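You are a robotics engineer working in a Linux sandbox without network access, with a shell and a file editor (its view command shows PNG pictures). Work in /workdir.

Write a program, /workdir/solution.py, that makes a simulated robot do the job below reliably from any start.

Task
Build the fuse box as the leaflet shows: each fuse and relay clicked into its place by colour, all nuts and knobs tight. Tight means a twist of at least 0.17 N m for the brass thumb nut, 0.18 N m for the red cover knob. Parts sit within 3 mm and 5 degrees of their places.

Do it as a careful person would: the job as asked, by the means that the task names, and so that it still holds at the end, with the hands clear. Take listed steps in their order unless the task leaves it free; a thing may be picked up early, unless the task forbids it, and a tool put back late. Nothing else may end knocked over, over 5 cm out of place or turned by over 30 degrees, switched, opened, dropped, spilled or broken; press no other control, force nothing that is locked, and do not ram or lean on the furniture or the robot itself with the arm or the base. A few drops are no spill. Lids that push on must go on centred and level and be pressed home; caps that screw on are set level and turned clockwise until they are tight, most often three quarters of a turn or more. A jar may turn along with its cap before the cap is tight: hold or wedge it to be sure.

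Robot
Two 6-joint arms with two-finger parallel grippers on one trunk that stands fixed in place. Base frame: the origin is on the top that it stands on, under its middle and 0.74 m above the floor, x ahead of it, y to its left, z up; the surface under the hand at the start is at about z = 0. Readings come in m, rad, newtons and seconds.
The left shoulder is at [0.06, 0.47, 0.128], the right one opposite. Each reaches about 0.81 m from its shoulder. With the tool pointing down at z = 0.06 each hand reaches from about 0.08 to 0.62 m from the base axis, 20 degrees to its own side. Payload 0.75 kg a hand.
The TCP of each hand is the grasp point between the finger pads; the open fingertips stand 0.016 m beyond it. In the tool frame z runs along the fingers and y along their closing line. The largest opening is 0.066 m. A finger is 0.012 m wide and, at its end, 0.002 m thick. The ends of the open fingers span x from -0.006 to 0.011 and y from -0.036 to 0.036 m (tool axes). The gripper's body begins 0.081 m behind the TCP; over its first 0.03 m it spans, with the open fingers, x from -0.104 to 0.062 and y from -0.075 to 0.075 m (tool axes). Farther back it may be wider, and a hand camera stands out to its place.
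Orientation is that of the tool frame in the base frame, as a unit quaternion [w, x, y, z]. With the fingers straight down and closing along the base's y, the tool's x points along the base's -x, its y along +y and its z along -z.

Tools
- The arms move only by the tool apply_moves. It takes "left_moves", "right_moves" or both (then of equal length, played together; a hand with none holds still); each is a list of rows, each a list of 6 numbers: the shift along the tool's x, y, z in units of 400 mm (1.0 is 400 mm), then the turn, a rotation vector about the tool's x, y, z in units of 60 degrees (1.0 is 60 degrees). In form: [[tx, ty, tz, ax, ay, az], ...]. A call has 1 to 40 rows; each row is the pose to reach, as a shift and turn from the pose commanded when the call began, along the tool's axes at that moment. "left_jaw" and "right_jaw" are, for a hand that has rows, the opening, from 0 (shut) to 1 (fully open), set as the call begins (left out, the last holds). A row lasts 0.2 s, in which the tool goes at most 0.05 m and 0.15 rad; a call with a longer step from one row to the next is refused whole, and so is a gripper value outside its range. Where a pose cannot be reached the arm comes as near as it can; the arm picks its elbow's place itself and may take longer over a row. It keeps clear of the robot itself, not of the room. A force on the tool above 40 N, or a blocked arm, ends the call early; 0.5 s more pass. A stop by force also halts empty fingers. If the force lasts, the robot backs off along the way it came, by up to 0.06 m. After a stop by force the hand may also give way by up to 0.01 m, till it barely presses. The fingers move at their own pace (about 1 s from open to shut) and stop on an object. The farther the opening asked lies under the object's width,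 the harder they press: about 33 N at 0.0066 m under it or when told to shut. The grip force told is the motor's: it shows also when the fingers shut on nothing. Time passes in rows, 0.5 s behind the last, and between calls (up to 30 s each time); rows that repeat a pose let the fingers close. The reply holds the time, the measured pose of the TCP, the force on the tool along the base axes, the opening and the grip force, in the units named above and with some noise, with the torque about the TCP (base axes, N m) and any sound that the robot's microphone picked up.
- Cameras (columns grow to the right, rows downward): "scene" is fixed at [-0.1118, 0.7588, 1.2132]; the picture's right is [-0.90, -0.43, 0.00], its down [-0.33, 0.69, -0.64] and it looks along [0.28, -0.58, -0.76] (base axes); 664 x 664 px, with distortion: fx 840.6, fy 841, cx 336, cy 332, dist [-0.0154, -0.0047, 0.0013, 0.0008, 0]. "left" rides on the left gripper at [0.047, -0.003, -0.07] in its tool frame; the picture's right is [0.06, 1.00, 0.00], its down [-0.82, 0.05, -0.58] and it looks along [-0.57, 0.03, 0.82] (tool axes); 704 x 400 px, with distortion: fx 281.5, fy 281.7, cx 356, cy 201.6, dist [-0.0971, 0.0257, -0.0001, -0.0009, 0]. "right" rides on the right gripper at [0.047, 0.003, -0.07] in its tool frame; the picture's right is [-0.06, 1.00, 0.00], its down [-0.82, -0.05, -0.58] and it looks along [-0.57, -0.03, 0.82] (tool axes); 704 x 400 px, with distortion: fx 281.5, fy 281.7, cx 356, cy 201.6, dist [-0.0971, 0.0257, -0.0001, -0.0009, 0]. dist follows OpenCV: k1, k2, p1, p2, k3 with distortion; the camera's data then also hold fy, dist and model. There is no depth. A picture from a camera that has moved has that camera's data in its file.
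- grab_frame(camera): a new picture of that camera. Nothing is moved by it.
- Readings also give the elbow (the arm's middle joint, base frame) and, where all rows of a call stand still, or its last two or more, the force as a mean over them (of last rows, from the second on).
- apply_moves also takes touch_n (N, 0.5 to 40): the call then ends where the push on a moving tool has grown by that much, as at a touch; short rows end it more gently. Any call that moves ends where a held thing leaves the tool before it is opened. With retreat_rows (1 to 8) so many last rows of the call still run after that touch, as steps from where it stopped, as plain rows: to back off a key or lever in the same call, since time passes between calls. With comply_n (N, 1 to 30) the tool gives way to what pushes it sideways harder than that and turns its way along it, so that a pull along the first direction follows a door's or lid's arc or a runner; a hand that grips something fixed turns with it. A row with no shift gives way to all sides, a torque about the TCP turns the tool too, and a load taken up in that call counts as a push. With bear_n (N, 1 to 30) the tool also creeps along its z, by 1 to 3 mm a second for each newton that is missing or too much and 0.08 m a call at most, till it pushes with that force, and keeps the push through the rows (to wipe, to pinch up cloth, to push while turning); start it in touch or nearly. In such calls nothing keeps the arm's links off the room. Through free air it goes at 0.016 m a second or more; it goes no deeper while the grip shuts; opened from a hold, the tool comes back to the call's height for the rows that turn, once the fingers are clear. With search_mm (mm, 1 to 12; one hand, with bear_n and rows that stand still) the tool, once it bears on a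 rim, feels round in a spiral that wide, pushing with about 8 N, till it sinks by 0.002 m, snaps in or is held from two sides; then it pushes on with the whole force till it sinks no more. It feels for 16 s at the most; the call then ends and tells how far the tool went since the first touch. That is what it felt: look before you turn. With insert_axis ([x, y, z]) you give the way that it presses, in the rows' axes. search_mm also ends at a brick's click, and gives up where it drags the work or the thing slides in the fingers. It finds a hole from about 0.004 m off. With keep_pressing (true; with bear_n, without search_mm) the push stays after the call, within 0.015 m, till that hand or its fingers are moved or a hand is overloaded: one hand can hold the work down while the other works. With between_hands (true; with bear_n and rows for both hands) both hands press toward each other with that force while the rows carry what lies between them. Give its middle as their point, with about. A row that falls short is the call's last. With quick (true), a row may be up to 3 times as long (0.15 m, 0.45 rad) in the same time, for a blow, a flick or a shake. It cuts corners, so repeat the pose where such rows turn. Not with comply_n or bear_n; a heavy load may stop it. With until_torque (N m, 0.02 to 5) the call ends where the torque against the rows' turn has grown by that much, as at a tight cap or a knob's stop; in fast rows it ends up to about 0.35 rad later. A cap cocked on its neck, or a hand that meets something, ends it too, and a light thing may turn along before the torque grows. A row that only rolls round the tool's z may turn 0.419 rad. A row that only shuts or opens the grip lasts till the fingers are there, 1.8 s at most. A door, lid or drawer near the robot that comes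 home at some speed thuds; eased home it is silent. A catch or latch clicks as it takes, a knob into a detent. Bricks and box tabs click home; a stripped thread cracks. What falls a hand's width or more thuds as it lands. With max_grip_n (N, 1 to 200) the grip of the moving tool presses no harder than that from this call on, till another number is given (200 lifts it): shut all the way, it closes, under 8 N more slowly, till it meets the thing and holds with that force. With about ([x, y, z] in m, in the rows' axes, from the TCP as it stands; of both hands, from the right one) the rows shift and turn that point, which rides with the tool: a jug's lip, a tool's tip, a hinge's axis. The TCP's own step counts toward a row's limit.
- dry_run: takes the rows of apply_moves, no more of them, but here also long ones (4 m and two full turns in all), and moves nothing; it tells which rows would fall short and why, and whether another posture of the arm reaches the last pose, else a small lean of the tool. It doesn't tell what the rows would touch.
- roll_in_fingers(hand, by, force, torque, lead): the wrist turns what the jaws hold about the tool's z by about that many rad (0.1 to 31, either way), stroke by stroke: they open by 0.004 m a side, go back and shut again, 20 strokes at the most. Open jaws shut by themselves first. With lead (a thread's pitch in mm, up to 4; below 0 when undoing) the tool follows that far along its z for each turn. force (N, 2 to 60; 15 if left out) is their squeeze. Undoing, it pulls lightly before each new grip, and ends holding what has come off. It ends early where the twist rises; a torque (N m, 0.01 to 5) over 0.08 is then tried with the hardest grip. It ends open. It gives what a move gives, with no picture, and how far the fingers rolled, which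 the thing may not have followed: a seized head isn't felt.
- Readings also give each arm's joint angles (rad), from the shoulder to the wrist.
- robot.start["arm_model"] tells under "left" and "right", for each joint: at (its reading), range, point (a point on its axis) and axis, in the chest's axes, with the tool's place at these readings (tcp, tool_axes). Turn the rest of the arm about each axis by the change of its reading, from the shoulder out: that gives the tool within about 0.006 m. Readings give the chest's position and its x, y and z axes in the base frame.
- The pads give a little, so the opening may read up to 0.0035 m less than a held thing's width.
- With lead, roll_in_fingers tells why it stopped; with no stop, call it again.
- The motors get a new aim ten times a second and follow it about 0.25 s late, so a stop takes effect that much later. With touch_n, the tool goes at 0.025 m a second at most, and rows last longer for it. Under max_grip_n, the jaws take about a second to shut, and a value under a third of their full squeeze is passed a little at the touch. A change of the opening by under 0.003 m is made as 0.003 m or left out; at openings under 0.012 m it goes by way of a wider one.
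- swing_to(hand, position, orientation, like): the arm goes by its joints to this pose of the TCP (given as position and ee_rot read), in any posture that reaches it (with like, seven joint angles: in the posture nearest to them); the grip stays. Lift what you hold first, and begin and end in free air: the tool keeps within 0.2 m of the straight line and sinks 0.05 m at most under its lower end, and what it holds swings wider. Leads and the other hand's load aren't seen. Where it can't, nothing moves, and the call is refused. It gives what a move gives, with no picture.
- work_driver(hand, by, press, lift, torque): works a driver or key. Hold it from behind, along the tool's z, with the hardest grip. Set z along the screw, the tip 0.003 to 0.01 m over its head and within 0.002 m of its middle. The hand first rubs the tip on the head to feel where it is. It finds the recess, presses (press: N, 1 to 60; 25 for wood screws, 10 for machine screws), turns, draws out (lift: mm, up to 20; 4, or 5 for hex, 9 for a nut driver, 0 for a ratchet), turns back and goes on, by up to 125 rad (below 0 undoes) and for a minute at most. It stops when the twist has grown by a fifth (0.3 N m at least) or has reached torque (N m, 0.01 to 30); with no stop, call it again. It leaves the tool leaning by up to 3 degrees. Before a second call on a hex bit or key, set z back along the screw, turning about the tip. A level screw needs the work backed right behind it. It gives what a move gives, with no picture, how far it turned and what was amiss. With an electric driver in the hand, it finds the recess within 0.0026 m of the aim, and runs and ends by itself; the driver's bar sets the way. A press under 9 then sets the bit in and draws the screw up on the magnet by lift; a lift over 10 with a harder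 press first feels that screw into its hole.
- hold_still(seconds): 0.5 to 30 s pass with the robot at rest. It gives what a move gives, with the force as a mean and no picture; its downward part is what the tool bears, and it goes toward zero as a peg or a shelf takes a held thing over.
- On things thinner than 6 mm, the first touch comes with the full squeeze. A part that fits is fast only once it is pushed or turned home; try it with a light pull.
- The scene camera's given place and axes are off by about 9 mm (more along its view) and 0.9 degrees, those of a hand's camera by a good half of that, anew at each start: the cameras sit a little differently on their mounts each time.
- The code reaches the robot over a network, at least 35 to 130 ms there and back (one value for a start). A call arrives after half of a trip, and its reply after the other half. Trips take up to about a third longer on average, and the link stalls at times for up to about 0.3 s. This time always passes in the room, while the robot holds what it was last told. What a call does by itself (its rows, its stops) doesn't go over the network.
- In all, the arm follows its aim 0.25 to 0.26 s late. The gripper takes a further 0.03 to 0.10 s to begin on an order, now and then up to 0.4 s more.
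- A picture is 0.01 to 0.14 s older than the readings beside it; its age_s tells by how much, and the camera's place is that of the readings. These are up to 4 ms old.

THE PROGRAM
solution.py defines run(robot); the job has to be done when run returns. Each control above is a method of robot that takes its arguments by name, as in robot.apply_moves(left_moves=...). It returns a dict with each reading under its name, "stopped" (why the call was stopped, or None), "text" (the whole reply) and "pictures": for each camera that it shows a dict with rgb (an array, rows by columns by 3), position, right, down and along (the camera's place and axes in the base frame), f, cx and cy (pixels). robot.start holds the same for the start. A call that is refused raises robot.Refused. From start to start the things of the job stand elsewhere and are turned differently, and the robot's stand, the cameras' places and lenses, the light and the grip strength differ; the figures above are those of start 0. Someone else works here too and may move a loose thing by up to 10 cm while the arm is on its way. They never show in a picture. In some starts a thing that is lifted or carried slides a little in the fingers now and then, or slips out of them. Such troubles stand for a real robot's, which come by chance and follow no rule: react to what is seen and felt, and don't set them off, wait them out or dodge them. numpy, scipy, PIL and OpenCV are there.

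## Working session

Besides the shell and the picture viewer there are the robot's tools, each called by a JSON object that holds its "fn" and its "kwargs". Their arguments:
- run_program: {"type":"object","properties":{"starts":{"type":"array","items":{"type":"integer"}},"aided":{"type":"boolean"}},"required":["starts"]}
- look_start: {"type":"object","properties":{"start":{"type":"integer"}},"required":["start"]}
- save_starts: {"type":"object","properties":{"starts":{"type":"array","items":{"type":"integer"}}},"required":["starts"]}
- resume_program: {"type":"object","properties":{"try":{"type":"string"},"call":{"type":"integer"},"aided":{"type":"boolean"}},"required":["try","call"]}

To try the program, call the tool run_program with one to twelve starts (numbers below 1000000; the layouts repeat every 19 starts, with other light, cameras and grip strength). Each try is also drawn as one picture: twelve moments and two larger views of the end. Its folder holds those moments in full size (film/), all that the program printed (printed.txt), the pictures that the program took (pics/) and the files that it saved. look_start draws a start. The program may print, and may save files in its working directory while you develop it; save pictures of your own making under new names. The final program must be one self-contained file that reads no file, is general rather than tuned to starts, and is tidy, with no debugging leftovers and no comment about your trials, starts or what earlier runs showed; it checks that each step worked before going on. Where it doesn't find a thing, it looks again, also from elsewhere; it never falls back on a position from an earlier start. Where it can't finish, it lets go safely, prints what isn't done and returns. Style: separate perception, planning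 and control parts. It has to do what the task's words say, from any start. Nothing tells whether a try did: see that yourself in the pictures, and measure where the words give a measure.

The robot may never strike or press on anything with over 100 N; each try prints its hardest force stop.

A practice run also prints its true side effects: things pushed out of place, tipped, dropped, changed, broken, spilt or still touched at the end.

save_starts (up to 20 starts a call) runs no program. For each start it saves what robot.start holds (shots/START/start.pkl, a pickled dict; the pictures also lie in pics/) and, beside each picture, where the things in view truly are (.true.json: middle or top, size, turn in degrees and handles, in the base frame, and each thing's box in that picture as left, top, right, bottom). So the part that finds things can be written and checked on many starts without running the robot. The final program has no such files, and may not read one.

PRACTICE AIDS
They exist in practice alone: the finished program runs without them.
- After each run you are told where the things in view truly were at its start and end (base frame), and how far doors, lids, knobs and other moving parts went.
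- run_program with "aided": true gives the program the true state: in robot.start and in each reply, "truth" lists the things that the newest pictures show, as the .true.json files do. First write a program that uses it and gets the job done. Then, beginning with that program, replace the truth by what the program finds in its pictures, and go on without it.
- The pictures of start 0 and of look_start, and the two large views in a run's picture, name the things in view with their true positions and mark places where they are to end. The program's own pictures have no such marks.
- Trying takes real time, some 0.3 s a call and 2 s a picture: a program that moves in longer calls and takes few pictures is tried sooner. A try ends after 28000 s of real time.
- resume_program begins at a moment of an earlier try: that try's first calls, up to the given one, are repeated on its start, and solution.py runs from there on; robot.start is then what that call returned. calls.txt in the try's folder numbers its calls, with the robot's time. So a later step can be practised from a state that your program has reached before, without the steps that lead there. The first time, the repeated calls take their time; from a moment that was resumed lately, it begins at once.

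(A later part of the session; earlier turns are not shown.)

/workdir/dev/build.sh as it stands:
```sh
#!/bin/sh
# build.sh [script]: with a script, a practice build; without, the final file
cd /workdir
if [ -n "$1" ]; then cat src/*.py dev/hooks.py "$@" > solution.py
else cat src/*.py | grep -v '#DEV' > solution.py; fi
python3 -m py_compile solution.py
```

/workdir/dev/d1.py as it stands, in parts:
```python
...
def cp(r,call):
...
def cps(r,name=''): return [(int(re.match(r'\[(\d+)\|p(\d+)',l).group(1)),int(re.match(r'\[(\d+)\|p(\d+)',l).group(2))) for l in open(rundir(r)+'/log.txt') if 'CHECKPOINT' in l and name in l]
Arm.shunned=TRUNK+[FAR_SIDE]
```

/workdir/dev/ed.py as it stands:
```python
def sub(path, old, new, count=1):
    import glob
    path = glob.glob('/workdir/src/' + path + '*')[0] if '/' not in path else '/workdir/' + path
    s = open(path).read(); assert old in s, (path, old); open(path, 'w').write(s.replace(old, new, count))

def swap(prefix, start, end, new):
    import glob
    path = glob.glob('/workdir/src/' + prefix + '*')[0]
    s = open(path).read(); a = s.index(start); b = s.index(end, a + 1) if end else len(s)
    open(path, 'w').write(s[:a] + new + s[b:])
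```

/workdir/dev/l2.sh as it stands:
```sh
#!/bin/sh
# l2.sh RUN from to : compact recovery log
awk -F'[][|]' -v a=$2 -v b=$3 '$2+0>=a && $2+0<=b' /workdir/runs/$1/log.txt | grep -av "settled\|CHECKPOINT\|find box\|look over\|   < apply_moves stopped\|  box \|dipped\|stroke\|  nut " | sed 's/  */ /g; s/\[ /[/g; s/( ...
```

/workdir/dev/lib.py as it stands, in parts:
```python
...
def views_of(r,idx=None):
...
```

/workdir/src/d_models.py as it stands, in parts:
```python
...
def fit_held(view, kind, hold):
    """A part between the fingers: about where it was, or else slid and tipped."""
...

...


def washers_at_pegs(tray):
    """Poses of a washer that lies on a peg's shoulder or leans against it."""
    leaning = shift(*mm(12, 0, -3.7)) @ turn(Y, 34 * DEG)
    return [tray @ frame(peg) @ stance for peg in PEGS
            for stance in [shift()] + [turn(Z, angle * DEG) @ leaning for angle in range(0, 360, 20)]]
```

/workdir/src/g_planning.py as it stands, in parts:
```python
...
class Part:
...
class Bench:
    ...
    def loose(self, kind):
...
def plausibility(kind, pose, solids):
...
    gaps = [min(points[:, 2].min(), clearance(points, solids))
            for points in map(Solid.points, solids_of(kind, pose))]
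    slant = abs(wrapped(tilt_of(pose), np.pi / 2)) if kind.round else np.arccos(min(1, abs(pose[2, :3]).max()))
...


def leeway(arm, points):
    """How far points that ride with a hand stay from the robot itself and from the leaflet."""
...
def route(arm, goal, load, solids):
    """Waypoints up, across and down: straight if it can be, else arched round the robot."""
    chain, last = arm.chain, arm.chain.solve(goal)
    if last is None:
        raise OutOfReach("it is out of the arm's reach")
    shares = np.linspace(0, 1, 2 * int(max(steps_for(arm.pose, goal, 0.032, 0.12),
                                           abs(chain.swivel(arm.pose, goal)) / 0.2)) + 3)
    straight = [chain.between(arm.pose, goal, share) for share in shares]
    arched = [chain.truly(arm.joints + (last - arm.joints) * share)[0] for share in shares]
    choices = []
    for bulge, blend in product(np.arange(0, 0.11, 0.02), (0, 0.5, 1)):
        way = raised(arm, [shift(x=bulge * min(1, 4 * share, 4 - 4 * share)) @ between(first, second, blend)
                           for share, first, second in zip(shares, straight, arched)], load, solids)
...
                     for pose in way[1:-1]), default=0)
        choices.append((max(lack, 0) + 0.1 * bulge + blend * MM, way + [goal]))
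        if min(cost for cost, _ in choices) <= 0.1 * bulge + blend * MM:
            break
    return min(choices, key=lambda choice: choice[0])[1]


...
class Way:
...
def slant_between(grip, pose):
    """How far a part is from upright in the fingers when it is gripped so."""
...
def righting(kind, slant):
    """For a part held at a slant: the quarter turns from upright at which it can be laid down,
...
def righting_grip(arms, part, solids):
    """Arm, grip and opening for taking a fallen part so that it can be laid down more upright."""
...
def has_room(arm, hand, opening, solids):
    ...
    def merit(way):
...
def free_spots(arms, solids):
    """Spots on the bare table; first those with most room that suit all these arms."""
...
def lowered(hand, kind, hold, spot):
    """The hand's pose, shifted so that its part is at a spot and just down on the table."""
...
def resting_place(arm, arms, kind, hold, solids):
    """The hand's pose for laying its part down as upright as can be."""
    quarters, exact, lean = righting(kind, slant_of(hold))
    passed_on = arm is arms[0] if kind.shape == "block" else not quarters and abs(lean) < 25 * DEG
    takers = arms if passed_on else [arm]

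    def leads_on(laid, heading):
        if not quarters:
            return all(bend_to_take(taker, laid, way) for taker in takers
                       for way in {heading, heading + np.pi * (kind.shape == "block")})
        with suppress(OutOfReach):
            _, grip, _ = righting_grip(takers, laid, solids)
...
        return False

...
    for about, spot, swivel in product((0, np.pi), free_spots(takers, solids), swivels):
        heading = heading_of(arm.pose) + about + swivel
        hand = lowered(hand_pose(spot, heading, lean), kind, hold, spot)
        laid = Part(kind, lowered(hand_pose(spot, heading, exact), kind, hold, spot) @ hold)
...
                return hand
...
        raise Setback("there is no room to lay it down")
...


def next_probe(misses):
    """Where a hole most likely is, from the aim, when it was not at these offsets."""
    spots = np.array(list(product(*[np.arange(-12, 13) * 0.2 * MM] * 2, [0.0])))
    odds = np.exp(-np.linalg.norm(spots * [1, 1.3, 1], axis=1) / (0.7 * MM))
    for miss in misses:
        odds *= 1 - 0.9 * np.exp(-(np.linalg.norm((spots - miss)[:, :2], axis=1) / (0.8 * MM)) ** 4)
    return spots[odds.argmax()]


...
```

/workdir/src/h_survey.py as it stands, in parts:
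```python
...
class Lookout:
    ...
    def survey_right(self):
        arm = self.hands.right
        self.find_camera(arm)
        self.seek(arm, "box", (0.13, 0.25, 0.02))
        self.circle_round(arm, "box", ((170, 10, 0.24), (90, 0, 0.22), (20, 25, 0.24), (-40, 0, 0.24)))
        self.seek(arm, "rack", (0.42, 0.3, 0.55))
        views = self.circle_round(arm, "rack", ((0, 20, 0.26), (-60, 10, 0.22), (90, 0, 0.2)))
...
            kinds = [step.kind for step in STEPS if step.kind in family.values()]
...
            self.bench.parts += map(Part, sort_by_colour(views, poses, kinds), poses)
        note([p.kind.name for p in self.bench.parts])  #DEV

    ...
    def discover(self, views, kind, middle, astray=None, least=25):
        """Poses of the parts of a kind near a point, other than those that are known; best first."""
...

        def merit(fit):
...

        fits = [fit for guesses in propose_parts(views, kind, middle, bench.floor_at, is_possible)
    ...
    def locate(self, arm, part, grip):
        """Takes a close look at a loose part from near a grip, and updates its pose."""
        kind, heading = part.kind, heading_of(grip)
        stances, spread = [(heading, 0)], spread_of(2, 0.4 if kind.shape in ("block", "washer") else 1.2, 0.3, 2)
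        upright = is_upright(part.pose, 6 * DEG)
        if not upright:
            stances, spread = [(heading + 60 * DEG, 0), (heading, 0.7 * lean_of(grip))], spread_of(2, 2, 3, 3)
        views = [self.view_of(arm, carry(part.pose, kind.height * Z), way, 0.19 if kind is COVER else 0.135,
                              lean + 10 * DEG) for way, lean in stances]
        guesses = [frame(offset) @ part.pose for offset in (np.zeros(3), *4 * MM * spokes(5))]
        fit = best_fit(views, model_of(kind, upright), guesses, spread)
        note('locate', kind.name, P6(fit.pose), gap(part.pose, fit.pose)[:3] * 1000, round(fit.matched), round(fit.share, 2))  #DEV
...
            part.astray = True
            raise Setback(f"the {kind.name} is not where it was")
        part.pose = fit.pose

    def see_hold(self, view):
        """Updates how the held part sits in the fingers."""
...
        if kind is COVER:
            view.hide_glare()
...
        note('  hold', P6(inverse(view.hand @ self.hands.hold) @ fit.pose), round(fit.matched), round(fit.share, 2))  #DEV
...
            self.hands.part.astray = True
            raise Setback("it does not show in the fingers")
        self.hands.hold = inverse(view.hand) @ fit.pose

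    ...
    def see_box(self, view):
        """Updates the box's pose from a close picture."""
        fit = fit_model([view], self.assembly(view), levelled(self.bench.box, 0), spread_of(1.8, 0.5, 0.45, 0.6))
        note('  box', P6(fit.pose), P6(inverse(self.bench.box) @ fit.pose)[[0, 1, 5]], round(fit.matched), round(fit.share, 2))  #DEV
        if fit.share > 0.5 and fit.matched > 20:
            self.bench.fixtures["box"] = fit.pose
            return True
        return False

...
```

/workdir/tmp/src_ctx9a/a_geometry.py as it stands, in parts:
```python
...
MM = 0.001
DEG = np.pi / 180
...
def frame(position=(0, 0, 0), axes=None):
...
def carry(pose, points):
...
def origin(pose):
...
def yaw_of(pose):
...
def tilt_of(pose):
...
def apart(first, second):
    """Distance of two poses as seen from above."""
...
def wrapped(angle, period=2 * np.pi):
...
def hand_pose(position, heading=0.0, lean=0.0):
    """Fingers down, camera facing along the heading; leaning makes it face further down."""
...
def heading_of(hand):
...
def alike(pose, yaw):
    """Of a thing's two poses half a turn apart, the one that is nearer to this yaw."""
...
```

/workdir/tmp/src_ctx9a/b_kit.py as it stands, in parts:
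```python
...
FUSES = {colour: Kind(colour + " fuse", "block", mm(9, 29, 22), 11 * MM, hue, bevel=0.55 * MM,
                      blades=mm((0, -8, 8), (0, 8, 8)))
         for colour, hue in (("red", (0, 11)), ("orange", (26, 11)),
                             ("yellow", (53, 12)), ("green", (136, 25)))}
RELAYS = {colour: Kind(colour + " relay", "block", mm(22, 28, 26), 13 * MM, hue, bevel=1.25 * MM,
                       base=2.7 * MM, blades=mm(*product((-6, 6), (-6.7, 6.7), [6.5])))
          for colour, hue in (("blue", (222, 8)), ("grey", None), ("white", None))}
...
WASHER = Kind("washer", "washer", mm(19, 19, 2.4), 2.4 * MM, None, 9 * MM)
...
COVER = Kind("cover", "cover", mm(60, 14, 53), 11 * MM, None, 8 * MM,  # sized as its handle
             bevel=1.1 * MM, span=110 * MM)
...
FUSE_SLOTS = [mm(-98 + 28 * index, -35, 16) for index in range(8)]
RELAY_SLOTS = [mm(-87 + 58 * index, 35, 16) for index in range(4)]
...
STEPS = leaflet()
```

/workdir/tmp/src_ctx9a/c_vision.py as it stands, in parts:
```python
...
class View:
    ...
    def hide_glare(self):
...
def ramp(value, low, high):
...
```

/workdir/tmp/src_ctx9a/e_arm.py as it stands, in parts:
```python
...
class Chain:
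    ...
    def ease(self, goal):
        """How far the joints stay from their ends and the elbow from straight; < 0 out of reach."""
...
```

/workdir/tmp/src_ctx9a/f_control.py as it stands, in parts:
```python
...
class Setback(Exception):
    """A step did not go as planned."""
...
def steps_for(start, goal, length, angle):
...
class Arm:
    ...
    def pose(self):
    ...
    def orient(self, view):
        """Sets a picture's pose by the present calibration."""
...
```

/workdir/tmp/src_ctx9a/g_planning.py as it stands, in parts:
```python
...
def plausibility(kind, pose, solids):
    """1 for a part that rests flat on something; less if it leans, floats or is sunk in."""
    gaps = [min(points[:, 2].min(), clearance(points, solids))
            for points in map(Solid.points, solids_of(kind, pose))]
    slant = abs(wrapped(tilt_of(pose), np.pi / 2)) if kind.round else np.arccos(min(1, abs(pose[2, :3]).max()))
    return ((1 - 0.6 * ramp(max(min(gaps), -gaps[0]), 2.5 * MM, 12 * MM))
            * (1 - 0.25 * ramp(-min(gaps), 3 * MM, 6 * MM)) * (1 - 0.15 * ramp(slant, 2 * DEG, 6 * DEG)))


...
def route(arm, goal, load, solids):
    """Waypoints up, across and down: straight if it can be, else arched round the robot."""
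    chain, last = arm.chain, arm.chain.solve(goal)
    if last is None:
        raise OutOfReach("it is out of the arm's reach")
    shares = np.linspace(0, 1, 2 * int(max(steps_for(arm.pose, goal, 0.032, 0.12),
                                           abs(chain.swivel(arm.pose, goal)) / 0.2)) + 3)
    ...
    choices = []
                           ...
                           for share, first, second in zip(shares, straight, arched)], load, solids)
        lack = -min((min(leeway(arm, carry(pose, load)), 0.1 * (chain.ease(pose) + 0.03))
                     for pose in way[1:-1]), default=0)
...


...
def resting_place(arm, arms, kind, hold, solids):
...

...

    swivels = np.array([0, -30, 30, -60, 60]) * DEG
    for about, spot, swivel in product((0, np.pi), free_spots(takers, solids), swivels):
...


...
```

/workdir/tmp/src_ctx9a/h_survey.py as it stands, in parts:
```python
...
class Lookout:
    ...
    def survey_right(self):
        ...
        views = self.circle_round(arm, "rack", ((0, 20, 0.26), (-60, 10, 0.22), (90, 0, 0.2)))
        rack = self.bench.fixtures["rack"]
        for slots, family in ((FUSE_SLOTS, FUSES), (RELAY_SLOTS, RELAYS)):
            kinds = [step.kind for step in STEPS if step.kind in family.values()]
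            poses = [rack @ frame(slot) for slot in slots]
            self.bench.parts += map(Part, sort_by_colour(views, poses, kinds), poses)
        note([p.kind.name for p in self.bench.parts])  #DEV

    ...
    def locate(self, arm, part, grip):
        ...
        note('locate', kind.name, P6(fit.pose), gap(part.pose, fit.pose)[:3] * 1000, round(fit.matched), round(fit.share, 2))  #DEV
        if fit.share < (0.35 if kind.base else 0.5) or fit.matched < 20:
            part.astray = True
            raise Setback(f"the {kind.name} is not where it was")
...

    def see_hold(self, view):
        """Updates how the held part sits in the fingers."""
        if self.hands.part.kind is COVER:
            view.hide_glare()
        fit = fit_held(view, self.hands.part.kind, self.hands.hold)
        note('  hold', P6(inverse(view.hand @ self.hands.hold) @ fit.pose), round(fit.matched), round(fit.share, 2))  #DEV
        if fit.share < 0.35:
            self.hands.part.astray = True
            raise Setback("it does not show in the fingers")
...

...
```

View /workdir/tmp/a.png

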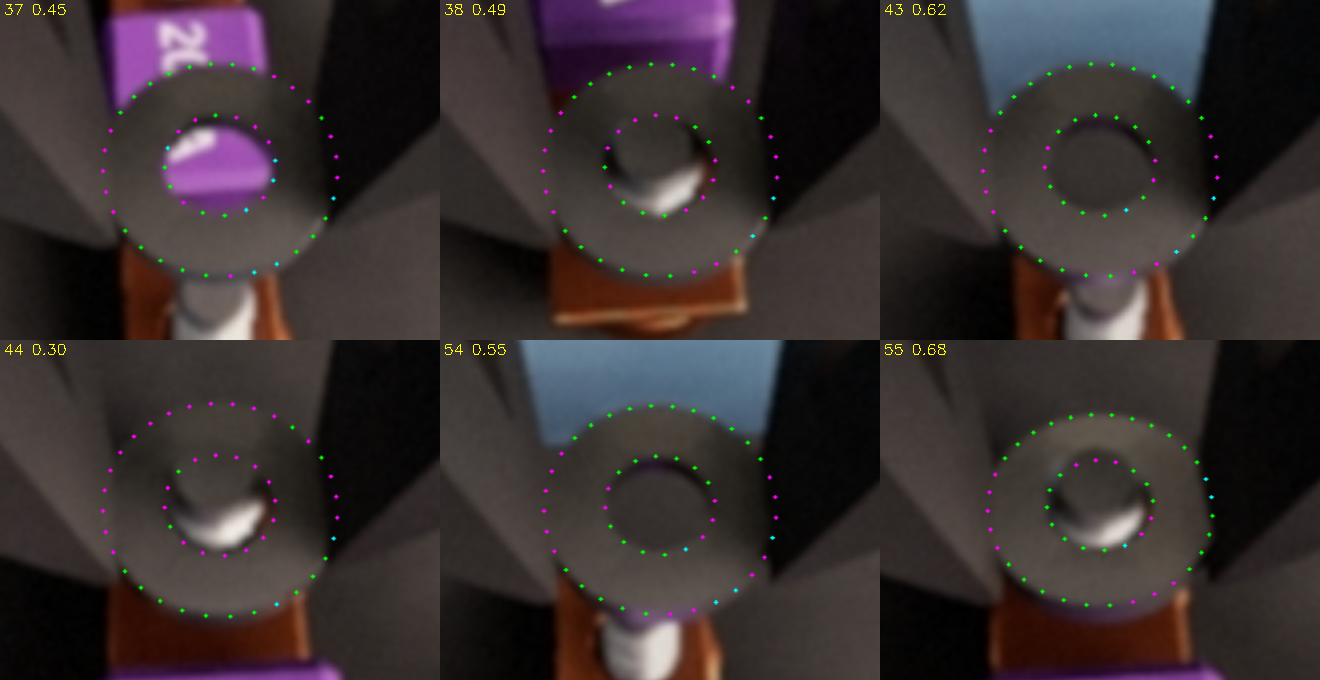

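```bash
cd /workdir/dev; for r in ../runs/02[23]_*; do grep -a -A1 "\]   hold " $r/log.txt | grep -a "\]   box " | awk -v r=${r##*start} '{print $NF, $(NF-1), r, $1}'; done | sort -n | head -8 | tr '\n' ';'; cat > p16.py <<'E'
from ed import *
sub('h_','''        if fit.share < (0.35 if kind.base else 0.5) or fit.matched < 20:
''','''        if fit.share < (0.3 if kind.base or kind.shape == "block" and upright else 0.5) or fit.matched < 17:
''')
sub('h_','''        if self.hands.part.kind is COVER:
            view.hide_glare()
        fit = fit_held(view, self.hands.part.kind, self.hands.hold)
''','''        kind = self.hands.part.kind
        if kind is COVER:
            view.hide_glare()
        fit = fit_held(view, kind, self.hands.hold)
''')
sub('h_','''        if fit.share < 0.35:
''','''        if fit.share < (0.2 if kind is WASHER else 0.35):  # bare metal mirrors the dark gripper
''')
sub('g_p','''    slant = abs(wrapped(tilt_of(pose), np.pi / 2)) if kind.round else np.arccos(min(1, abs(pose[2, :3]).max()))
    return ((1 - 0.6 * ramp(max(min(gaps), -gaps[0]), 2.5 * MM, 12 * MM))
            * (1 - 0.25 * ramp(-min(gaps), 3 * MM, 6 * MM)) * (1 - 0.15 * ramp(slant, 2 * DEG, 6 * DEG)))
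''','''    slant = abs(wrapped(tilt_of(pose), np.pi / 2)) if kind.round else np.arccos(min(1, abs(pose[2, :3]).max()))
    doubts = [0.6 * ramp(max(min(gaps), -gaps[0]), 2.5 * MM, 12 * MM),
              0.25 * ramp(-min(gaps), 3 * MM, 6 * MM),
              0.15 * ramp(slant, 2 * DEG, 6 * DEG),
              0.5 * (kind in FUSES.values() and pose[2, 2] < -0.9)]
    return np.prod(1 - np.array(doubts))
''')
sub('g_p','''"""1 for a part that rests flat on something; less if it leans, floats or is sunk in."""''','''"""1 for a part that rests flat on something; less if it floats, is sunk in, leans or balances."""''')
sub('h_','''        def merit(fit):
            return fit.score * fit.share * plausibility(kind, fit.pose, solids)
''','''        def merit(fit):
            is_racked = any(steps_for(alike(slot, yaw_of(fit.pose)), fit.pose, 2.5 * MM, 4 * DEG) < 1
                            for slot in slots_for(kind, bench.fixtures["rack"]))
            return fit.score * fit.share * (1.3 if is_racked else plausibility(kind, fit.pose, solids))
''')
sub('h_','''        rack = self.bench.fixtures["rack"]
        for slots, family in ((FUSE_SLOTS, FUSES), (RELAY_SLOTS, RELAYS)):
            kinds = [step.kind for step in STEPS if step.kind in family.values()]
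            poses = [rack @ frame(slot) for slot in slots]
''','''        for family in (FUSES, RELAYS):
            kinds = [step.kind for step in STEPS if step.kind in family.values()]
            poses = slots_for(kinds[0], self.bench.fixtures["rack"])
''')
sub('d_','''def washers_at_pegs(tray):''','''def slots_for(kind, rack):
    """The poses in which a kind of part can stand in the rack."""
    slots = FUSE_SLOTS if kind in FUSES.values() else RELAY_SLOTS if kind in RELAYS.values() else []
    return [rack @ frame(slot) for slot in slots]


def washers_at_pegs(tray):''')
sub('g_p','''            _, grip, _ = righting_grip(takers, laid, solids)
            return righting(kind, slant_between(grip, laid.pose) + DEG)[0] < quarters
''','''            _, grip, _ = righting_grip(takers, laid, solids)
            slant = slant_between(grip, laid.pose) + DEG
            return kind in FUSES.values() or righting(kind, slant)[0] < quarters
''')
swap('g_p','    swivels = np.array([0, -30, 30, -60, 60]) * DEG','def next_probe','''    swivels, roomy = np.array([0, -30, 30, -60, 60]) * DEG, []
    for about, spot, swivel in product((0, np.pi), free_spots(takers, solids), swivels):
        heading = heading_of(arm.pose) + about + swivel
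        hand = lowered(hand_pose(spot, heading, lean), kind, hold, spot)
        laid = Part(kind, lowered(hand_pose(spot, heading, exact), kind, hold, spot) @ hold)
        if has_room(arm, hand, arm.opening + 9 * MM, solids):
            if leads_on(laid, heading):
                return hand
            roomy.append(hand)
    if not roomy:
        raise Setback("there is no room to lay it down")
    return roomy[0]


''')
sub('g_p','''        lack = -min((min(leeway(arm, carry(pose, load)), 0.1 * (chain.ease(pose) + 0.03))''','''        lack = -min((min(leeway(arm, carry(pose, load)) - 8 * MM, 0.1 * (chain.ease(pose) + 0.03))''')
E
python3 p16.py; cat > k14.py <<'E'
from d1 import *
from multiprocessing import Pool
def one(a):
    r,c,idx,j=a; F=cp(r,c); vs=views_of(r,idx); p=F.bench.parts[j] if j is not None else F.bench.loose(FUSES['green'])[0]
    for v in vs: F.hands.right.orient(v)
    f=F.lookout.discover(vs,p.kind,origin(p.pose),p); fits=F.lookout.fits
    return f'{r[-3:]} {p.kind.name} n{len(f)} '+' '.join(f'm{m:.0f}/t{np.degrees(np.arccos(x.pose[2,2])):.0f}/d{apart(x.pose,p.pose)*1000:.0f}' for m,x in fits[:1]+[y for y in fits if y[1].pose[2,2]<.9][:1])
A=[('023_start135',549,[89,90,91],None),('023_start135',549,[86,87,88],None)]+[(r,cps(r)[0][0],[10,11,12],j) for r in('023_start135','023_start130') for j in (0,3,8,9,10)]
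print('\n'.join(Pool(2).map(one,A)))
E
OMP_NUM_THREADS=1 timeout 500 python3 k14.py
```

```text
0.55 195 105 [686|p97|1345s];0.57 152 99 [731|p97|1384s];0.57 155 107 [707|p97|1385s];0.59 134 125 [768|p102|1434s];0.6 106 133 [562|p92|1172s];0.64 138 98 [531|p86|1098s];0.64 198 137 [704|p98|1365s];0.64 324 100 [929|p130|1787s];135 green fuse n1 m58/t1/d1 m19/t179/d1
135 green fuse n1 m66/t2/d1 m35/t180/d0
135 yellow fuse n1 m35/t0/d0 m32/t149/d4
135 yellow fuse n1 m65/t0/d0 m25/t178/d0
135 blue relay n1 m157/t2/d2 m85/t179/d1
135 white relay n1 m183/t0/d1 m102/t179/d0
135 grey relay n1 m201/t1/d58 m99/t177/d1
130 yellow fuse n1 m77/t0/d0 m53/t149/d3
130 yellow fuse n1 m77/t0/d84 m51/t150/d81
130 blue relay n1 m136/t3/d1 m107/t178/d0
130 white relay n1 m220/t2/d1 m80/t178/d0
130 grey relay n1 m179/t3/d1 m52/t180/d0
```

```bash
cd /workdir; sed -i 's/if fit.share > 0.5 and fit.matched > 20:/if fit.share > 0.45 and fit.matched > 20:/' src/h_survey.py; cat exp/drop2.py; grep -a -h "left the tool" runs/0{16,22,23}_*/log.txt | grep SETBACK | cut -c1-90
```

```text
ATTEMPTS = 4
import builtins
print = lambda *a, **k: builtins.print(*a, **k) if k else None
_travel = Hands.travel
def travel(self, arm, goal, opening=WIDEST):
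    rng = DEV.get('rng')
    if self.part and DEV.get('armed') and apart(arm.pose, goal) > .06:
        DEV['armed'] -= 1
        if not DEV['armed']:
            load = np.vstack([gripper_points(arm.opening), points_of(self.part.kind, self.hold)])
            way = route(arm, goal, load, self.bench.solids(self.part)); k = rng.integers(1, len(way) - 1)
            low = carry(way[k - 1], FINGERTIP)[2] > .12
            if low: k = 1
            arm.move(*way[:k]); arm.move(between(way[k - 1], way[k], .3), opening=arm.opening + .007); arm.shut()
            note('SABOTAGE', P6(self.held_pose)); raise Setback('let fall on purpose')
    _travel(self, arm, goal, opening)
Hands.travel = travel
def run(robot):
    robot = Spy(robot); F = Fitter(robot); out = []
    rng = DEV['rng'] = np.random.default_rng(int(np.asarray(robot.start['pictures']['scene']['rgb']).sum()) % 100000)
    F.hands.begin(); F.lookout.survey()
    numbers = PLANS[rng.integers(len(PLANS))]
    for number in numbers:
        step = STEPS[number - 1]; DEV['armed'] = 1; t = DEV['time']
        try: checkpoint(F, str(step)); F.complete(step); out.append(f'{number}:{DEV["time"] - t:.0f}s'); note('DONE', step)
        except Exception as e:
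            out.append(f'{number}:FAIL'); note('FAILED', step, e if isinstance(e, F.troubles) else traceback.format_exc())
            with suppress(*F.troubles):
                if F.hands.part: F.hands.let_go()
                F.hands.withdraw()
            if step.kind is COVER: break
    F.leave(); builtins.print(*out)
PLANS = [(10, 11, 6, 1, 2, 4), (12, 13, 9, 18, 19)]
[149|p40|338s] SETBACK part 3 (washer) stopped in row 4 (left hand): the held thing left t
[318|p63|683s] SETBACK part 5 (brass nut) stopped in row 12 (right hand): the held thing l
[457|p77|952s] SETBACK part 9 (white relay) stopped in row 8 (right hand): the held thing 
[394|p71|825s] SETBACK part 6 (grey relay) stopped in row 8 (right hand): the held thing l
[316|p58|654s] SETBACK part 5 (brass nut) stopped in row 5 (left hand): the held thing lef
[195|p46|451s] SETBACK part 4 (brass nut) stopped in row 9 (left hand): the held thing lef
[856|p146|1778s] SETBACK part 18 (cover) stopped in row 4 (left hand): the held thing left
```

```bash
cd /workdir; sed -i 's/^PLANS = .*/PLANS = [(1, 2, 4, 6, 10, 11), (1, 7, 9, 12, 13), (3, 5, 14, 18, 19)]/; s/^ATTEMPTS = 4/ATTEMPTS = 6/' exp/drop2.py; cd dev; OMP_NUM_THREADS=1 python3 mock.py 5 2>&1 | cut -c1-300; cd ..; dev/build.sh exp/drop2.py
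```

```text
5 r r r r r r r r r r r r r r r r r r36 l r t 112 [62 69 95 34 32 31 69 92] 1102 calls 523 pics 97 cpu 32 []
```

{"fn": "run_program", "kwargs": {"starts": [142,143,144,145,146,147,148,149], "aided": true}}

```text
start 142: the program ran to its end; ended at 1323 s after 490 calls; force stops 0; side effects: none; picture: runs/024_start142/film.png
truly, at the start (base frame, m): fuse box body middle [0.242, -0.075, 0.039], turned -80.0 degrees; main fuse middle [0.376, 0.168, 0.014], turned -88.0 degrees; flat washer middle [0.358, 0.215, 0.016], turned -90.0 degrees; flat washer middle [0.402, 0.215, 0.016], turned -90.0 degrees; clear cover middle [0.208, 0.225, 0.026], turned -84.0 degrees; red blade fuse middle [0.225, -0.392, 0.022], turned -90.0 degrees; yellow blade fuse middle [0.225, -0.252, 0.022], turned -90.0 degrees; green blade fuse middle [0.225, -0.448, 0.022], turned -90.0 degrees; orange blade fuse middle [0.225, -0.308, 0.022], turned -90.0 degrees; yellow blade fuse middle [0.225, -0.336, 0.022], turned -90.0 degrees; red blade fuse middle [0.225, -0.28, 0.022], turned -90.0 degrees; orange blade fuse middle [0.225, -0.42, 0.022], turned -90.0 degrees; green blade fuse middle [0.225, -0.364, 0.022], turned -90.0 degrees; grey power relay middle [0.295, -0.379, 0.024], turned -90.0 degrees; blue power relay middle [0.295, -0.263, 0.024], turned -90.0 degrees; blue power relay middle [0.295, -0.437, 0.024], turned -90.0 degrees
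truly, at the end (base frame, m): fuse box body middle [0.242, -0.075, 0.039], turned -80.0 degrees; main fuse middle [0.221, -0.151, 0.041], turned -81.0 degrees; flat washer middle [0.358, 0.216, 0.016], turned -123.0 degrees; flat washer middle [0.398, 0.211, 0.015], turned -50.0 degrees; clear cover middle [0.208, 0.225, 0.026], turned -84.0 degrees; red blade fuse middle [0.225, -0.392, 0.022], turned -90.0 degrees; yellow blade fuse middle [0.225, -0.252, 0.022], turned -90.0 degrees; green blade fuse middle [0.225, -0.448, 0.022], turned -90.0 degrees; orange blade fuse middle [0.179, -0.054, 0.03], turned -80.0 degrees; yellow blade fuse middle [0.225, -0.336, 0.022], turned -90.0 degrees; red blade fuse middle [0.225, -0.28, 0.022], turned -90.0 degrees; orange blade fuse middle [0.225, -0.42, 0.022], turned -90.0 degrees; green blade fuse middle [0.177, -0.039, 0.03], turned -80.0 degrees; grey power relay middle [0.295, -0.379, 0.024], turned -90.0 degrees; blue power relay middle [0.228, -0.037, 0.032], turned 100.0 degrees; blue power relay middle [0.295, -0.437, 0.024], turned -90.0 degrees
1:204s 7:259s 9:392s 12:143s 13:173s

start 143: the program ran to its end; ended at 1230 s after 552 calls; force stops 0; side effects: none; picture: runs/024_start143/film.png
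truly, at the start (base frame, m): fuse box body middle [0.261, -0.068, 0.039], turned -80.0 degrees; main fuse middle [0.381, 0.172, 0.014], turned -79.0 degrees; flat washer middle [0.358, 0.215, 0.016], turned -90.0 degrees; flat washer middle [0.402, 0.215, 0.016], turned -90.0 degrees; clear cover middle [0.234, 0.228, 0.026], turned -103.0 degrees; red blade fuse middle [0.225, -0.392, 0.022], turned -90.0 degrees; yellow blade fuse middle [0.225, -0.252, 0.022], turned -90.0 degrees; green blade fuse middle [0.225, -0.448, 0.022], turned -90.0 degrees; orange blade fuse middle [0.225, -0.308, 0.022], turned -90.0 degrees; yellow blade fuse middle [0.225, -0.336, 0.022], turned -90.0 degrees; red blade fuse middle [0.225, -0.28, 0.022], turned -90.0 degrees; orange blade fuse middle [0.225, -0.42, 0.022], turned -90.0 degrees; green blade fuse middle [0.225, -0.364, 0.022], turned -90.0 degrees; grey power relay middle [0.295, -0.379, 0.024], turned -90.0 degrees; blue power relay middle [0.295, -0.263, 0.024], turned -90.0 degrees; blue power relay middle [0.295, -0.437, 0.024], turned -90.0 degrees
truly, at the end (base frame, m): fuse box body middle [0.259, -0.066, 0.039], turned -82.0 degrees; main fuse middle [0.381, 0.172, 0.014], turned -79.0 degrees; flat washer middle [0.261, -0.137, 0.038], turned 30.0 degrees; flat washer middle [0.402, 0.215, 0.016], turned -90.0 degrees; clear cover middle [0.226, -0.07, 0.056], turned -82.0 degrees; red blade fuse middle [0.225, -0.392, 0.022], turned -90.0 degrees; yellow blade fuse middle [0.199, -0.057, 0.03], turned 98.0 degrees; green blade fuse middle [0.225, -0.448, 0.022], turned -90.0 degrees; orange blade fuse middle [0.225, -0.308, 0.022], turned -90.0 degrees; yellow blade fuse middle [0.225, -0.336,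 0.022], turned -90.0 degrees; red blade fuse middle [0.225, -0.28, 0.022], turned -90.0 degrees; orange blade fuse middle [0.225, -0.42, 0.022], turned -90.0 degrees; green blade fuse middle [0.225, -0.364, 0.022], turned -90.0 degrees; grey power relay middle [0.295, -0.379, 0.024], turned -90.0 degrees; blue power relay middle [0.295, -0.263, 0.024], turned -90.0 degrees; blue power relay middle [0.295, -0.437, 0.024], turned -90.0 degrees
3:200s 5:340s 14:179s 18:115s 19:244s

start 144: the program ran to its end; ended at 1861 s after 673 calls; force stops 0; side effects: none; picture: runs/024_start144/film.png
truly, at the start (base frame, m): fuse box body middle [0.213, -0.139, 0.039], turned -102.0 degrees; main fuse middle [0.375, 0.079, 0.014], turned -88.0 degrees; flat washer middle [0.354, 0.127, 0.012], turned -98.0 degrees; flat washer middle [0.402, 0.115, 0.016], turned -90.0 degrees; clear cover middle [0.152, 0.156, 0.026], turned -82.0 degrees; red blade fuse middle [0.225, -0.492, 0.022], turned -90.0 degrees; yellow blade fuse middle [0.225, -0.352, 0.022], turned -90.0 degrees; green blade fuse middle [0.225, -0.548, 0.022], turned -90.0 degrees; orange blade fuse middle [0.225, -0.408, 0.022], turned -90.0 degrees; yellow blade fuse middle [0.225, -0.436, 0.022], turned -90.0 degrees; red blade fuse middle [0.225, -0.38, 0.022], turned -90.0 degrees; orange blade fuse middle [0.225, -0.52, 0.022], turned -90.0 degrees; green blade fuse middle [0.225, -0.464, 0.022], turned -90.0 degrees; grey power relay middle [0.295, -0.479, 0.024], turned -90.0 degrees; blue power relay middle [0.295, -0.363, 0.024], turned -90.0 degrees; blue power relay middle [0.295, -0.537, 0.024], turned -90.0 degrees
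truly, at the end (base frame, m): fuse box body middle [0.213, -0.14, 0.039], turned -102.0 degrees; main fuse middle [0.165, -0.202, 0.041], turned -103.0 degrees; flat washer middle [0.354, 0.127, 0.012], turned -98.0 degrees; flat washer middle [0.402, 0.115, 0.016], turned -90.0 degrees; clear cover middle [0.152, 0.156, 0.026], turned -82.0 degrees; red blade fuse middle [0.225, -0.492, 0.022], turned -90.0 degrees; yellow blade fuse middle [0.225, -0.352, 0.022], turned -90.0 degrees; green blade fuse middle [0.225, -0.548, 0.022], turned -90.0 degrees; orange blade fuse middle [0.163, -0.096, 0.03], turned 78.0 degrees; yellow blade fuse middle [0.225, -0.436, 0.022], turned -90.0 degrees; red blade fuse middle [0.224, -0.379, 0.022], turned -90.0 degrees; orange blade fuse middle [0.225, -0.52, 0.022], turned -90.0 degrees; green blade fuse middle [0.167, -0.082, 0.03], turned -102.0 degrees; grey power relay middle [0.295, -0.479, 0.024], turned -90.0 degrees; blue power relay middle [0.214, -0.098, 0.032], turned -102.0 degrees; blue power relay middle [0.295, -0.537, 0.024], turned -90.0 degrees
1:189s 7:230s 9:441s 12:563s 13:288s

start 145: the program ran to its end; ended at 2324 s after 894 calls; force stops 0; side effects: none; picture: runs/024_start145/film.png
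truly, at the start (base frame, m): fuse box body middle [0.23, -0.068, 0.039], turned -81.0 degrees; main fuse middle [0.385, 0.123, 0.014], turned -100.0 degrees; flat washer middle [0.358, 0.165, 0.016], turned -90.0 degrees; flat washer middle [0.402, 0.165, 0.016], turned -90.0 degrees; clear cover middle [0.137, 0.225, 0.026], turned -111.0 degrees; red blade fuse middle [0.225, -0.442, 0.022], turned -90.0 degrees; yellow blade fuse middle [0.225, -0.302, 0.022], turned -90.0 degrees; green blade fuse middle [0.225, -0.498, 0.022], turned -90.0 degrees; orange blade fuse middle [0.225, -0.358, 0.022], turned -90.0 degrees; yellow blade fuse middle [0.225, -0.386, 0.022], turned -90.0 degrees; red blade fuse middle [0.225, -0.33, 0.022], turned -90.0 degrees; orange blade fuse middle [0.225, -0.47, 0.022], turned -90.0 degrees; green blade fuse middle [0.225, -0.414, 0.022], turned -90.0 degrees; grey power relay middle [0.295, -0.429, 0.024], turned -90.0 degrees; blue power relay middle [0.295, -0.313, 0.024], turned -90.0 degrees; blue power relay middle [0.295, -0.487, 0.024], turned -90.0 degrees
truly, at the end (base frame, m): fuse box body middle [0.226, -0.071, 0.039], turned -83.0 degrees; main fuse middle [0.202, -0.146, 0.041], turned -83.0 degrees; flat washer middle [0.358, 0.165, 0.016], turned -90.0 degrees; flat washer middle [0.176, -0.148, 0.04], turned 75.0 degrees; clear cover middle [0.137, 0.225, 0.026], turned -111.0 degrees; red blade fuse middle [0.225, -0.442, 0.022], turned -90.0 degrees; yellow blade fuse middle [0.16, -0.017, 0.03], turned -83.0 degrees; green blade fuse middle [0.225, -0.498, 0.022], turned -90.0 degrees; orange blade fuse middle [0.225, -0.358, 0.022], turned -90.0 degrees; yellow blade fuse middle [0.225, -0.386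, 0.022], turned -90.0 degrees; red blade fuse middle [0.158, -0.002, 0.03], turned 97.0 degrees; orange blade fuse middle [0.225, -0.47, 0.022], turned -90.0 degrees; green blade fuse middle [0.225, -0.414, 0.022], turned -90.0 degrees; grey power relay middle [0.208, 0.0, 0.032], turned 97.0 degrees; blue power relay middle [0.295, -0.313, 0.024], turned -90.0 degrees; blue power relay middle [0.295, -0.487, 0.024], turned -90.0 degrees
1:328s 2:203s 4:410s 6:380s 10:272s 11:578s

start 146: the program ran to its end; ended at 2632 s after 1024 calls; force stops 0; side effects: none; picture: runs/024_start146/film.png
truly, at the start (base frame, m): fuse box body middle [0.329, -0.042, 0.039], turned -94.0 degrees; main fuse middle [0.383, 0.173, 0.014], turned -97.0 degrees; flat washer middle [0.358, 0.215, 0.016], turned -90.0 degrees; flat washer middle [0.402, 0.215, 0.016], turned -90.0 degrees; clear cover middle [0.217, 0.257, 0.026], turned -79.0 degrees; red blade fuse middle [0.225, -0.392, 0.022], turned -90.0 degrees; yellow blade fuse middle [0.225, -0.252, 0.022], turned -90.0 degrees; green blade fuse middle [0.225, -0.448, 0.022], turned -90.0 degrees; orange blade fuse middle [0.225, -0.308, 0.022], turned -90.0 degrees; yellow blade fuse middle [0.225, -0.336, 0.022], turned -90.0 degrees; red blade fuse middle [0.225, -0.28, 0.022], turned -90.0 degrees; orange blade fuse middle [0.225, -0.42, 0.022], turned -90.0 degrees; green blade fuse middle [0.225, -0.364, 0.022], turned -90.0 degrees; grey power relay middle [0.295, -0.379, 0.024], turned -90.0 degrees; blue power relay middle [0.295, -0.263, 0.024], turned -90.0 degrees; blue power relay middle [0.295, -0.437, 0.024], turned -90.0 degrees
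truly, at the end (base frame, m): fuse box body middle [0.329, -0.041, 0.039], turned -94.0 degrees; main fuse middle [0.289, -0.108, 0.041], turned 86.0 degrees; flat washer middle [0.358, 0.215, 0.016], turned -90.0 degrees; flat washer middle [0.264, -0.107, 0.04], turned -116.0 degrees; clear cover middle [0.217, 0.257, 0.026], turned -79.0 degrees; red blade fuse middle [0.225, -0.392, 0.022], turned -90.0 degrees; yellow blade fuse middle [0.276, 0.025, 0.03], turned 86.0 degrees; green blade fuse middle [0.225, -0.448, 0.022], turned -90.0 degrees; orange blade fuse middle [0.225, -0.308, 0.022], turned -90.0 degrees; yellow blade fuse middle [0.225, -0.336, 0.022], turned -90.0 degrees; red blade fuse middle [0.277, 0.04, 0.03], turned 86.0 degrees; orange blade fuse middle [0.225, -0.42, 0.022], turned -90.0 degrees; green blade fuse middle [0.225, -0.364, 0.022], turned -90.0 degrees; grey power relay middle [0.326, 0.032, 0.032], turned -94.0 degrees; blue power relay middle [0.295, -0.263, 0.024], turned -90.0 degrees; blue power relay middle [0.295, -0.437, 0.024], turned -90.0 degrees
1:155s 2:191s 4:FAIL 6:143s 10:147s 11:328s

start 147: the program ran to its end; ended at 1588 s after 703 calls; force stops 0; side effects: none; picture: runs/024_start147/film.png
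truly, at the start (base frame, m): fuse box body middle [0.247, -0.135, 0.039], turned -75.0 degrees; main fuse middle [0.38, 0.069, 0.014], turned -97.0 degrees; flat washer middle [0.358, 0.115, 0.016], turned -90.0 degrees; flat washer middle [0.402, 0.115, 0.016], turned -90.0 degrees; clear cover middle [0.174, 0.167, 0.026], turned -102.0 degrees; red blade fuse middle [0.225, -0.492, 0.022], turned -90.0 degrees; yellow blade fuse middle [0.225, -0.352, 0.022], turned -90.0 degrees; green blade fuse middle [0.225, -0.548, 0.022], turned -90.0 degrees; orange blade fuse middle [0.225, -0.408, 0.022], turned -90.0 degrees; yellow blade fuse middle [0.225, -0.436, 0.022], turned -90.0 degrees; red blade fuse middle [0.225, -0.38, 0.022], turned -90.0 degrees; orange blade fuse middle [0.225, -0.52, 0.022], turned -90.0 degrees; green blade fuse middle [0.225, -0.464, 0.022], turned -90.0 degrees; grey power relay middle [0.295, -0.479, 0.024], turned -90.0 degrees; blue power relay middle [0.295, -0.363, 0.024], turned -90.0 degrees; blue power relay middle [0.295, -0.537, 0.024], turned -90.0 degrees
truly, at the end (base frame, m): fuse box body middle [0.248, -0.133, 0.039], turned -79.0 degrees; main fuse middle [0.38, 0.069, 0.014], turned -97.0 degrees; flat washer middle [0.358, 0.115, 0.016], turned -90.0 degrees; clear cover middle [0.214, -0.14, 0.056], turned -79.0 degrees; red blade fuse middle [0.225, -0.492, 0.022], turned -90.0 degrees; yellow blade fuse middle [0.187, -0.128, 0.03], turned -79.0 degrees; green blade fuse middle [0.225, -0.548, 0.022], turned -90.0 degrees; orange blade fuse middle [0.225, -0.408, 0.022], turned -90.0 degrees; yellow blade fuse middle [0.225, -0.436, 0.022], turned -90.0 degrees; red blade fuse middle [0.225, -0.38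, 0.022], turned -90.0 degrees; orange blade fuse middle [0.225, -0.52, 0.022], turned -90.0 degrees; green blade fuse middle [0.225, -0.464, 0.022], turned -90.0 degrees; grey power relay middle [0.295, -0.479, 0.024], turned -90.0 degrees; blue power relay middle [0.295, -0.363, 0.024], turned -90.0 degrees; blue power relay middle [0.295, -0.537, 0.024], turned -90.0 degrees; white power relay middle [0.295, -0.421, 0.024], turned -90.0 degrees
3:170s 5:462s 14:144s 18:93s 19:569s

start 148: the program ran to its end; ended at 2612 s after 953 calls; force stops 0; side effects: fb nut1 on the floor; picture: runs/024_start148/film.png
truly, at the start (base frame, m): fuse box body middle [0.317, -0.143, 0.039], turned -115.0 degrees; main fuse middle [0.385, 0.067, 0.014], turned -82.0 degrees; flat washer middle [0.358, 0.115, 0.016], turned -90.0 degrees; flat washer middle [0.402, 0.115, 0.016], turned -90.0 degrees; clear cover middle [0.23, 0.197, 0.026], turned -75.0 degrees; red blade fuse middle [0.225, -0.492, 0.022], turned -90.0 degrees; yellow blade fuse middle [0.225, -0.352, 0.022], turned -90.0 degrees; green blade fuse middle [0.225, -0.548, 0.022], turned -90.0 degrees; orange blade fuse middle [0.225, -0.408, 0.022], turned -90.0 degrees; yellow blade fuse middle [0.225, -0.436, 0.022], turned -90.0 degrees; red blade fuse middle [0.225, -0.38, 0.022], turned -90.0 degrees; orange blade fuse middle [0.225, -0.52, 0.022], turned -90.0 degrees; green blade fuse middle [0.225, -0.464, 0.022], turned -90.0 degrees; grey power relay middle [0.295, -0.479, 0.024], turned -90.0 degrees; blue power relay middle [0.295, -0.363, 0.024], turned -90.0 degrees; blue power relay middle [0.295, -0.537, 0.024], turned -90.0 degrees
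truly, at the end (base frame, m): fuse box body middle [0.314, -0.143, 0.039], turned -115.0 degrees; main fuse middle [0.385, 0.067, 0.014], turned -82.0 degrees; flat washer middle [0.357, 0.114, 0.016], turned -82.0 degrees; flat washer middle [0.277, -0.204, 0.038], turned 88.0 degrees; clear cover middle [0.284, -0.129, 0.056], turned -115.0 degrees; red blade fuse middle [0.225, -0.492, 0.022], turned -90.0 degrees; yellow blade fuse middle [0.268, -0.104, 0.03], turned -115.0 degrees; green blade fuse middle [0.225, -0.548, 0.022], turned -90.0 degrees; orange blade fuse middle [0.225, -0.408, 0.022], turned -90.0 degrees; yellow blade fuse middle [0.225, -0.436, 0.022], turned -90.0 degrees; red blade fuse middle [0.225, -0.38, 0.022], turned -90.0 degrees; orange blade fuse middle [0.225, -0.52, 0.022], turned -90.0 degrees; green blade fuse middle [0.225, -0.464, 0.022], turned -90.0 degrees; grey power relay middle [0.295, -0.479, 0.024], turned -90.0 degrees; blue power relay middle [0.295, -0.363, 0.024], turned -90.0 degrees; blue power relay middle [0.295, -0.537, 0.024], turned -90.0 degrees
3:196s 5:FAIL 14:189s 18:157s 19:302s

start 149: the program ran to its end; ended at 1902 s after 582 calls; force stops 0; side effects: none; picture: runs/024_start149/film.png
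truly, at the start (base frame, m): fuse box body middle [0.31, -0.124, 0.039], turned -83.0 degrees; main fuse middle [0.377, 0.073, 0.014], turned -87.0 degrees; flat washer middle [0.35, 0.129, 0.007], turned -84.0 degrees; flat washer middle [0.408, 0.13, 0.007], turned -95.0 degrees; clear cover middle [0.172, 0.186, 0.026], turned -107.0 degrees; red blade fuse middle [0.225, -0.492, 0.022], turned -90.0 degrees; yellow blade fuse middle [0.225, -0.352, 0.022], turned -90.0 degrees; green blade fuse middle [0.225, -0.548, 0.022], turned -90.0 degrees; orange blade fuse middle [0.225, -0.408, 0.022], turned -90.0 degrees; yellow blade fuse middle [0.225, -0.436, 0.022], turned -90.0 degrees; red blade fuse middle [0.225, -0.38, 0.022], turned -90.0 degrees; orange blade fuse middle [0.225, -0.52, 0.022], turned -90.0 degrees; green blade fuse middle [0.225, -0.464, 0.022], turned -90.0 degrees; grey power relay middle [0.295, -0.479, 0.024], turned -90.0 degrees; blue power relay middle [0.295, -0.363, 0.024], turned -90.0 degrees; blue power relay middle [0.295, -0.537, 0.024], turned -90.0 degrees
truly, at the end (base frame, m): fuse box body middle [0.31, -0.124, 0.039], turned -83.0 degrees; main fuse middle [0.286, -0.199, 0.041], turned -83.0 degrees; flat washer middle [0.35, 0.129, 0.007], turned -84.0 degrees; flat washer middle [0.408, 0.13, 0.007], turned -95.0 degrees; clear cover middle [0.172, 0.186, 0.026], turned -107.0 degrees; red blade fuse middle [0.225, -0.492, 0.022], turned -90.0 degrees; yellow blade fuse middle [0.225, -0.352, 0.022], turned -90.0 degrees; green blade fuse middle [0.225, -0.548, 0.022], turned -90.0 degrees; orange blade fuse middle [0.249, -0.1, 0.03], turned 97.0 degrees; yellow blade fuse middle [0.225, -0.436, 0.022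], turned -87.0 degrees; red blade fuse middle [0.224, -0.38, 0.022], turned -91.0 degrees; orange blade fuse middle [0.225, -0.52, 0.022], turned -90.0 degrees; green blade fuse middle [0.176, -0.409, 0.012], turned 180.0 degrees; grey power relay middle [0.295, -0.479, 0.024], turned -90.0 degrees; blue power relay middle [0.297, -0.085, 0.032], turned -83.0 degrees; blue power relay middle [0.295, -0.537, 0.024], turned -90.0 degrees
1:150s 7:735s 9:332s 12:FAIL 13:163s
```

```bash
cd /workdir; for a in "146 4" "148 5" "149 12"; do set -- $a; f=runs/024_start$1/log.txt; c0=$(grep -a "CHECKPOINT.*part $2 " $f | head -1 | sed 's/\[\([0-9]*\).*/\1/'); c1=$(grep -a FAILED $f | head -1 | sed 's/\[\([0-9]*\).*/\1/'); echo "== $1 $c0 $c1"; dev/l2.sh 024_start$1 $c0 $c1 115 | grep -av "room [0-9]\|locate\|   miss\|sunk\| hold " | head -48; done
```

```text
== 146 187 700
[187|p52|490s] seated? washer [-0.1 0.6 0.1 -0. -0. 0. ] 35 [0.73, 0.37, 0.56]
[187|p52|490s] DONE part 2 (washer)
[195|p53|506s] grasp brass nut tips [-0.19 -0.28 0.52] w 0.0218 26
[198|p53|514s] < apply_moves None {'heard': 'thud'}
[199|p53|515s] SABOTAGE [257 111 100 0.1 6.2 -23]
[199|p53|515s] SETBACK part 4 (brass nut) let fall on purpose
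[300|p96|812s] SETBACK part 4 (brass nut) the brass nut was not found
[399|p139|1107s] SETBACK part 4 (brass nut) the brass nut was not found
[498|p182|1404s] SETBACK part 4 (brass nut) the brass nut was not found
[597|p225|1698s] SETBACK part 4 (brass nut) the brass nut was not found
[696|p268|1994s] SETBACK part 4 (brass nut) the brass nut was not found
[700|p269|2005s] FAILED part 4 (brass nut) gave up on part 4 (brass nut)
== 148 128 653
[128|p41|346s] seated? washer [-0.9 0.6 -0.7 -0.1 -0.2 0. ] 44 [0.92, 0.21, 0.33]
[128|p41|346s] DONE part 3 (washer)
[138|p42|365s] grasp brass nut tips [-1.1 -0.19 -0.21] w 0.0218 23
[142|p42|373s] < apply_moves None {'heard': 'thud'}
[142|p42|373s] SABOTAGE [397 210 62 -0.1 0.5 -36]
[142|p42|373s] SETBACK part 5 (brass nut) let fall on purpose
[243|p85|683s] SETBACK part 5 (brass nut) the brass nut was not found
[343|p128|996s] SETBACK part 5 (brass nut) the brass nut was not found
[390|p147|1143s] discovered brass nut [407 65 2.3 ] [0.03 0.92 -0.38] 117 0.46 8
[448|p174|1314s] SETBACK part 5 (brass nut) the brass nut was not found
[548|p217|1628s] SETBACK part 5 (brass nut) the brass nut was not found
[648|p260|1938s] SETBACK part 5 (brass nut) the brass nut was not found
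[653|p261|1949s] FAILED part 5 (brass nut) gave up on part 5 (brass nut)
== 149 407 511
[407|p125|1361s] DONE part 9 (white relay)
[407|p125|1361s] STEP part 12 (green fuse) right 0.0 180
[416|p126|1376s] grasp green fuse tips [-0.36 -0.08 -0.03] w 0.0281 33
[420|p126|1383s] SABOTAGE [220 -421 74 1.8 -0. 90]
[420|p126|1383s] SETBACK part 12 (green fuse) let fall on purpose
[431|p130|1407s] discovered green fuse [169 -401 12] [0.84 0.55 -0.02] 187 0.89 89
[431|p130|1407s] discovered green fuse [176 -402 31] [-0.17 0.98 0.04] 79 0.44 13
[431|p130|1407s] discovered green fuse [170 -400 4.68] [1. 0. 0.] 82 0.4 10
[438|p133|1442s] discovered green fuse [169 -401 10] [0.83 0.55 -0.04] 155 0.81 57
[438|p133|1442s] CORNERED the green fuse is out of reach
[438|p133|1442s] SETBACK part 12 (green fuse) the green fuse cannot be got at
[449|p137|1488s] discovered green fuse [169 -401 11] [0.83 0.56 -0.01] 179 0.85 73
[449|p137|1488s] discovered green fuse [169 -400 4.92] [1. -0. 0.] 101 0.53 22
[449|p137|1488s] discovered green fuse [206 -540 30] [0. 1. -0.] 47 0.33 5
[449|p137|1488s] discovered green fuse [216 -539 20] [1. 0. 0.] 40 0.32 4
[455|p140|1518s] discovered green fuse [169 -401 11] [0.83 0.55 -0.04] 162 0.81 59
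[455|p140|1518s] CORNERED the green fuse is out of reach
[455|p140|1518s] SETBACK part 12 (green fuse) the green fuse cannot be got at
[466|p144|1555s] discovered green fuse [169 -401 11] [0.84 0.54 -0.01] 184 0.88 79
[466|p144|1555s] discovered green fuse [169 -401 4.7 ] [1. -0. 0.] 103 0.54 22
[472|p147|1581s] discovered green fuse [169 -401 10] [0.83 0.55 -0.03] 158 0.79 54
[472|p147|1581s] CORNERED the green fuse is out of reach
[472|p147|1581s] SETBACK part 12 (green fuse) the green fuse cannot be got at
[483|p151|1618s] discovered green fuse [169 -401 11] [0.84 0.55 -0.02] 178 0.85 71
[483|p151|1618s] discovered green fuse [169 -400 4.67] [1. -0. 0.] 102 0.53 22
[489|p154|1641s] discovered green fuse [168 -401 10 ] [0.83 0.56 -0.04] 159 0.79 54
[489|p154|1641s] CORNERED the green fuse is out of reach
[489|p154|1641s] SETBACK part 12 (green fuse) the green fuse cannot be got at
[500|p158|1680s] discovered green fuse [169 -401 11] [0.83 0.55 -0.03] 178 0.85 73
[500|p158|1680s] discovered green fuse [169 -400 4.71] [1. -0. 0.] 96 0.5 19
[500|p158|1680s] discovered green fuse [216 -540 20] [-1. -0. 0.] 41 0.32 4
[506|p161|1709s] discovered green fuse [169 -401 10] [0.83 0.55 -0.03] 175 0.87 73
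[506|p161|1709s] CORNERED the green fuse is out of reach
[506|p161|1709s] SETBACK part 12 (green fuse) the green fuse cannot be got at
[511|p162|1731s] FAILED part 12 (green fuse) gave up on part 12 (green fuse)
```

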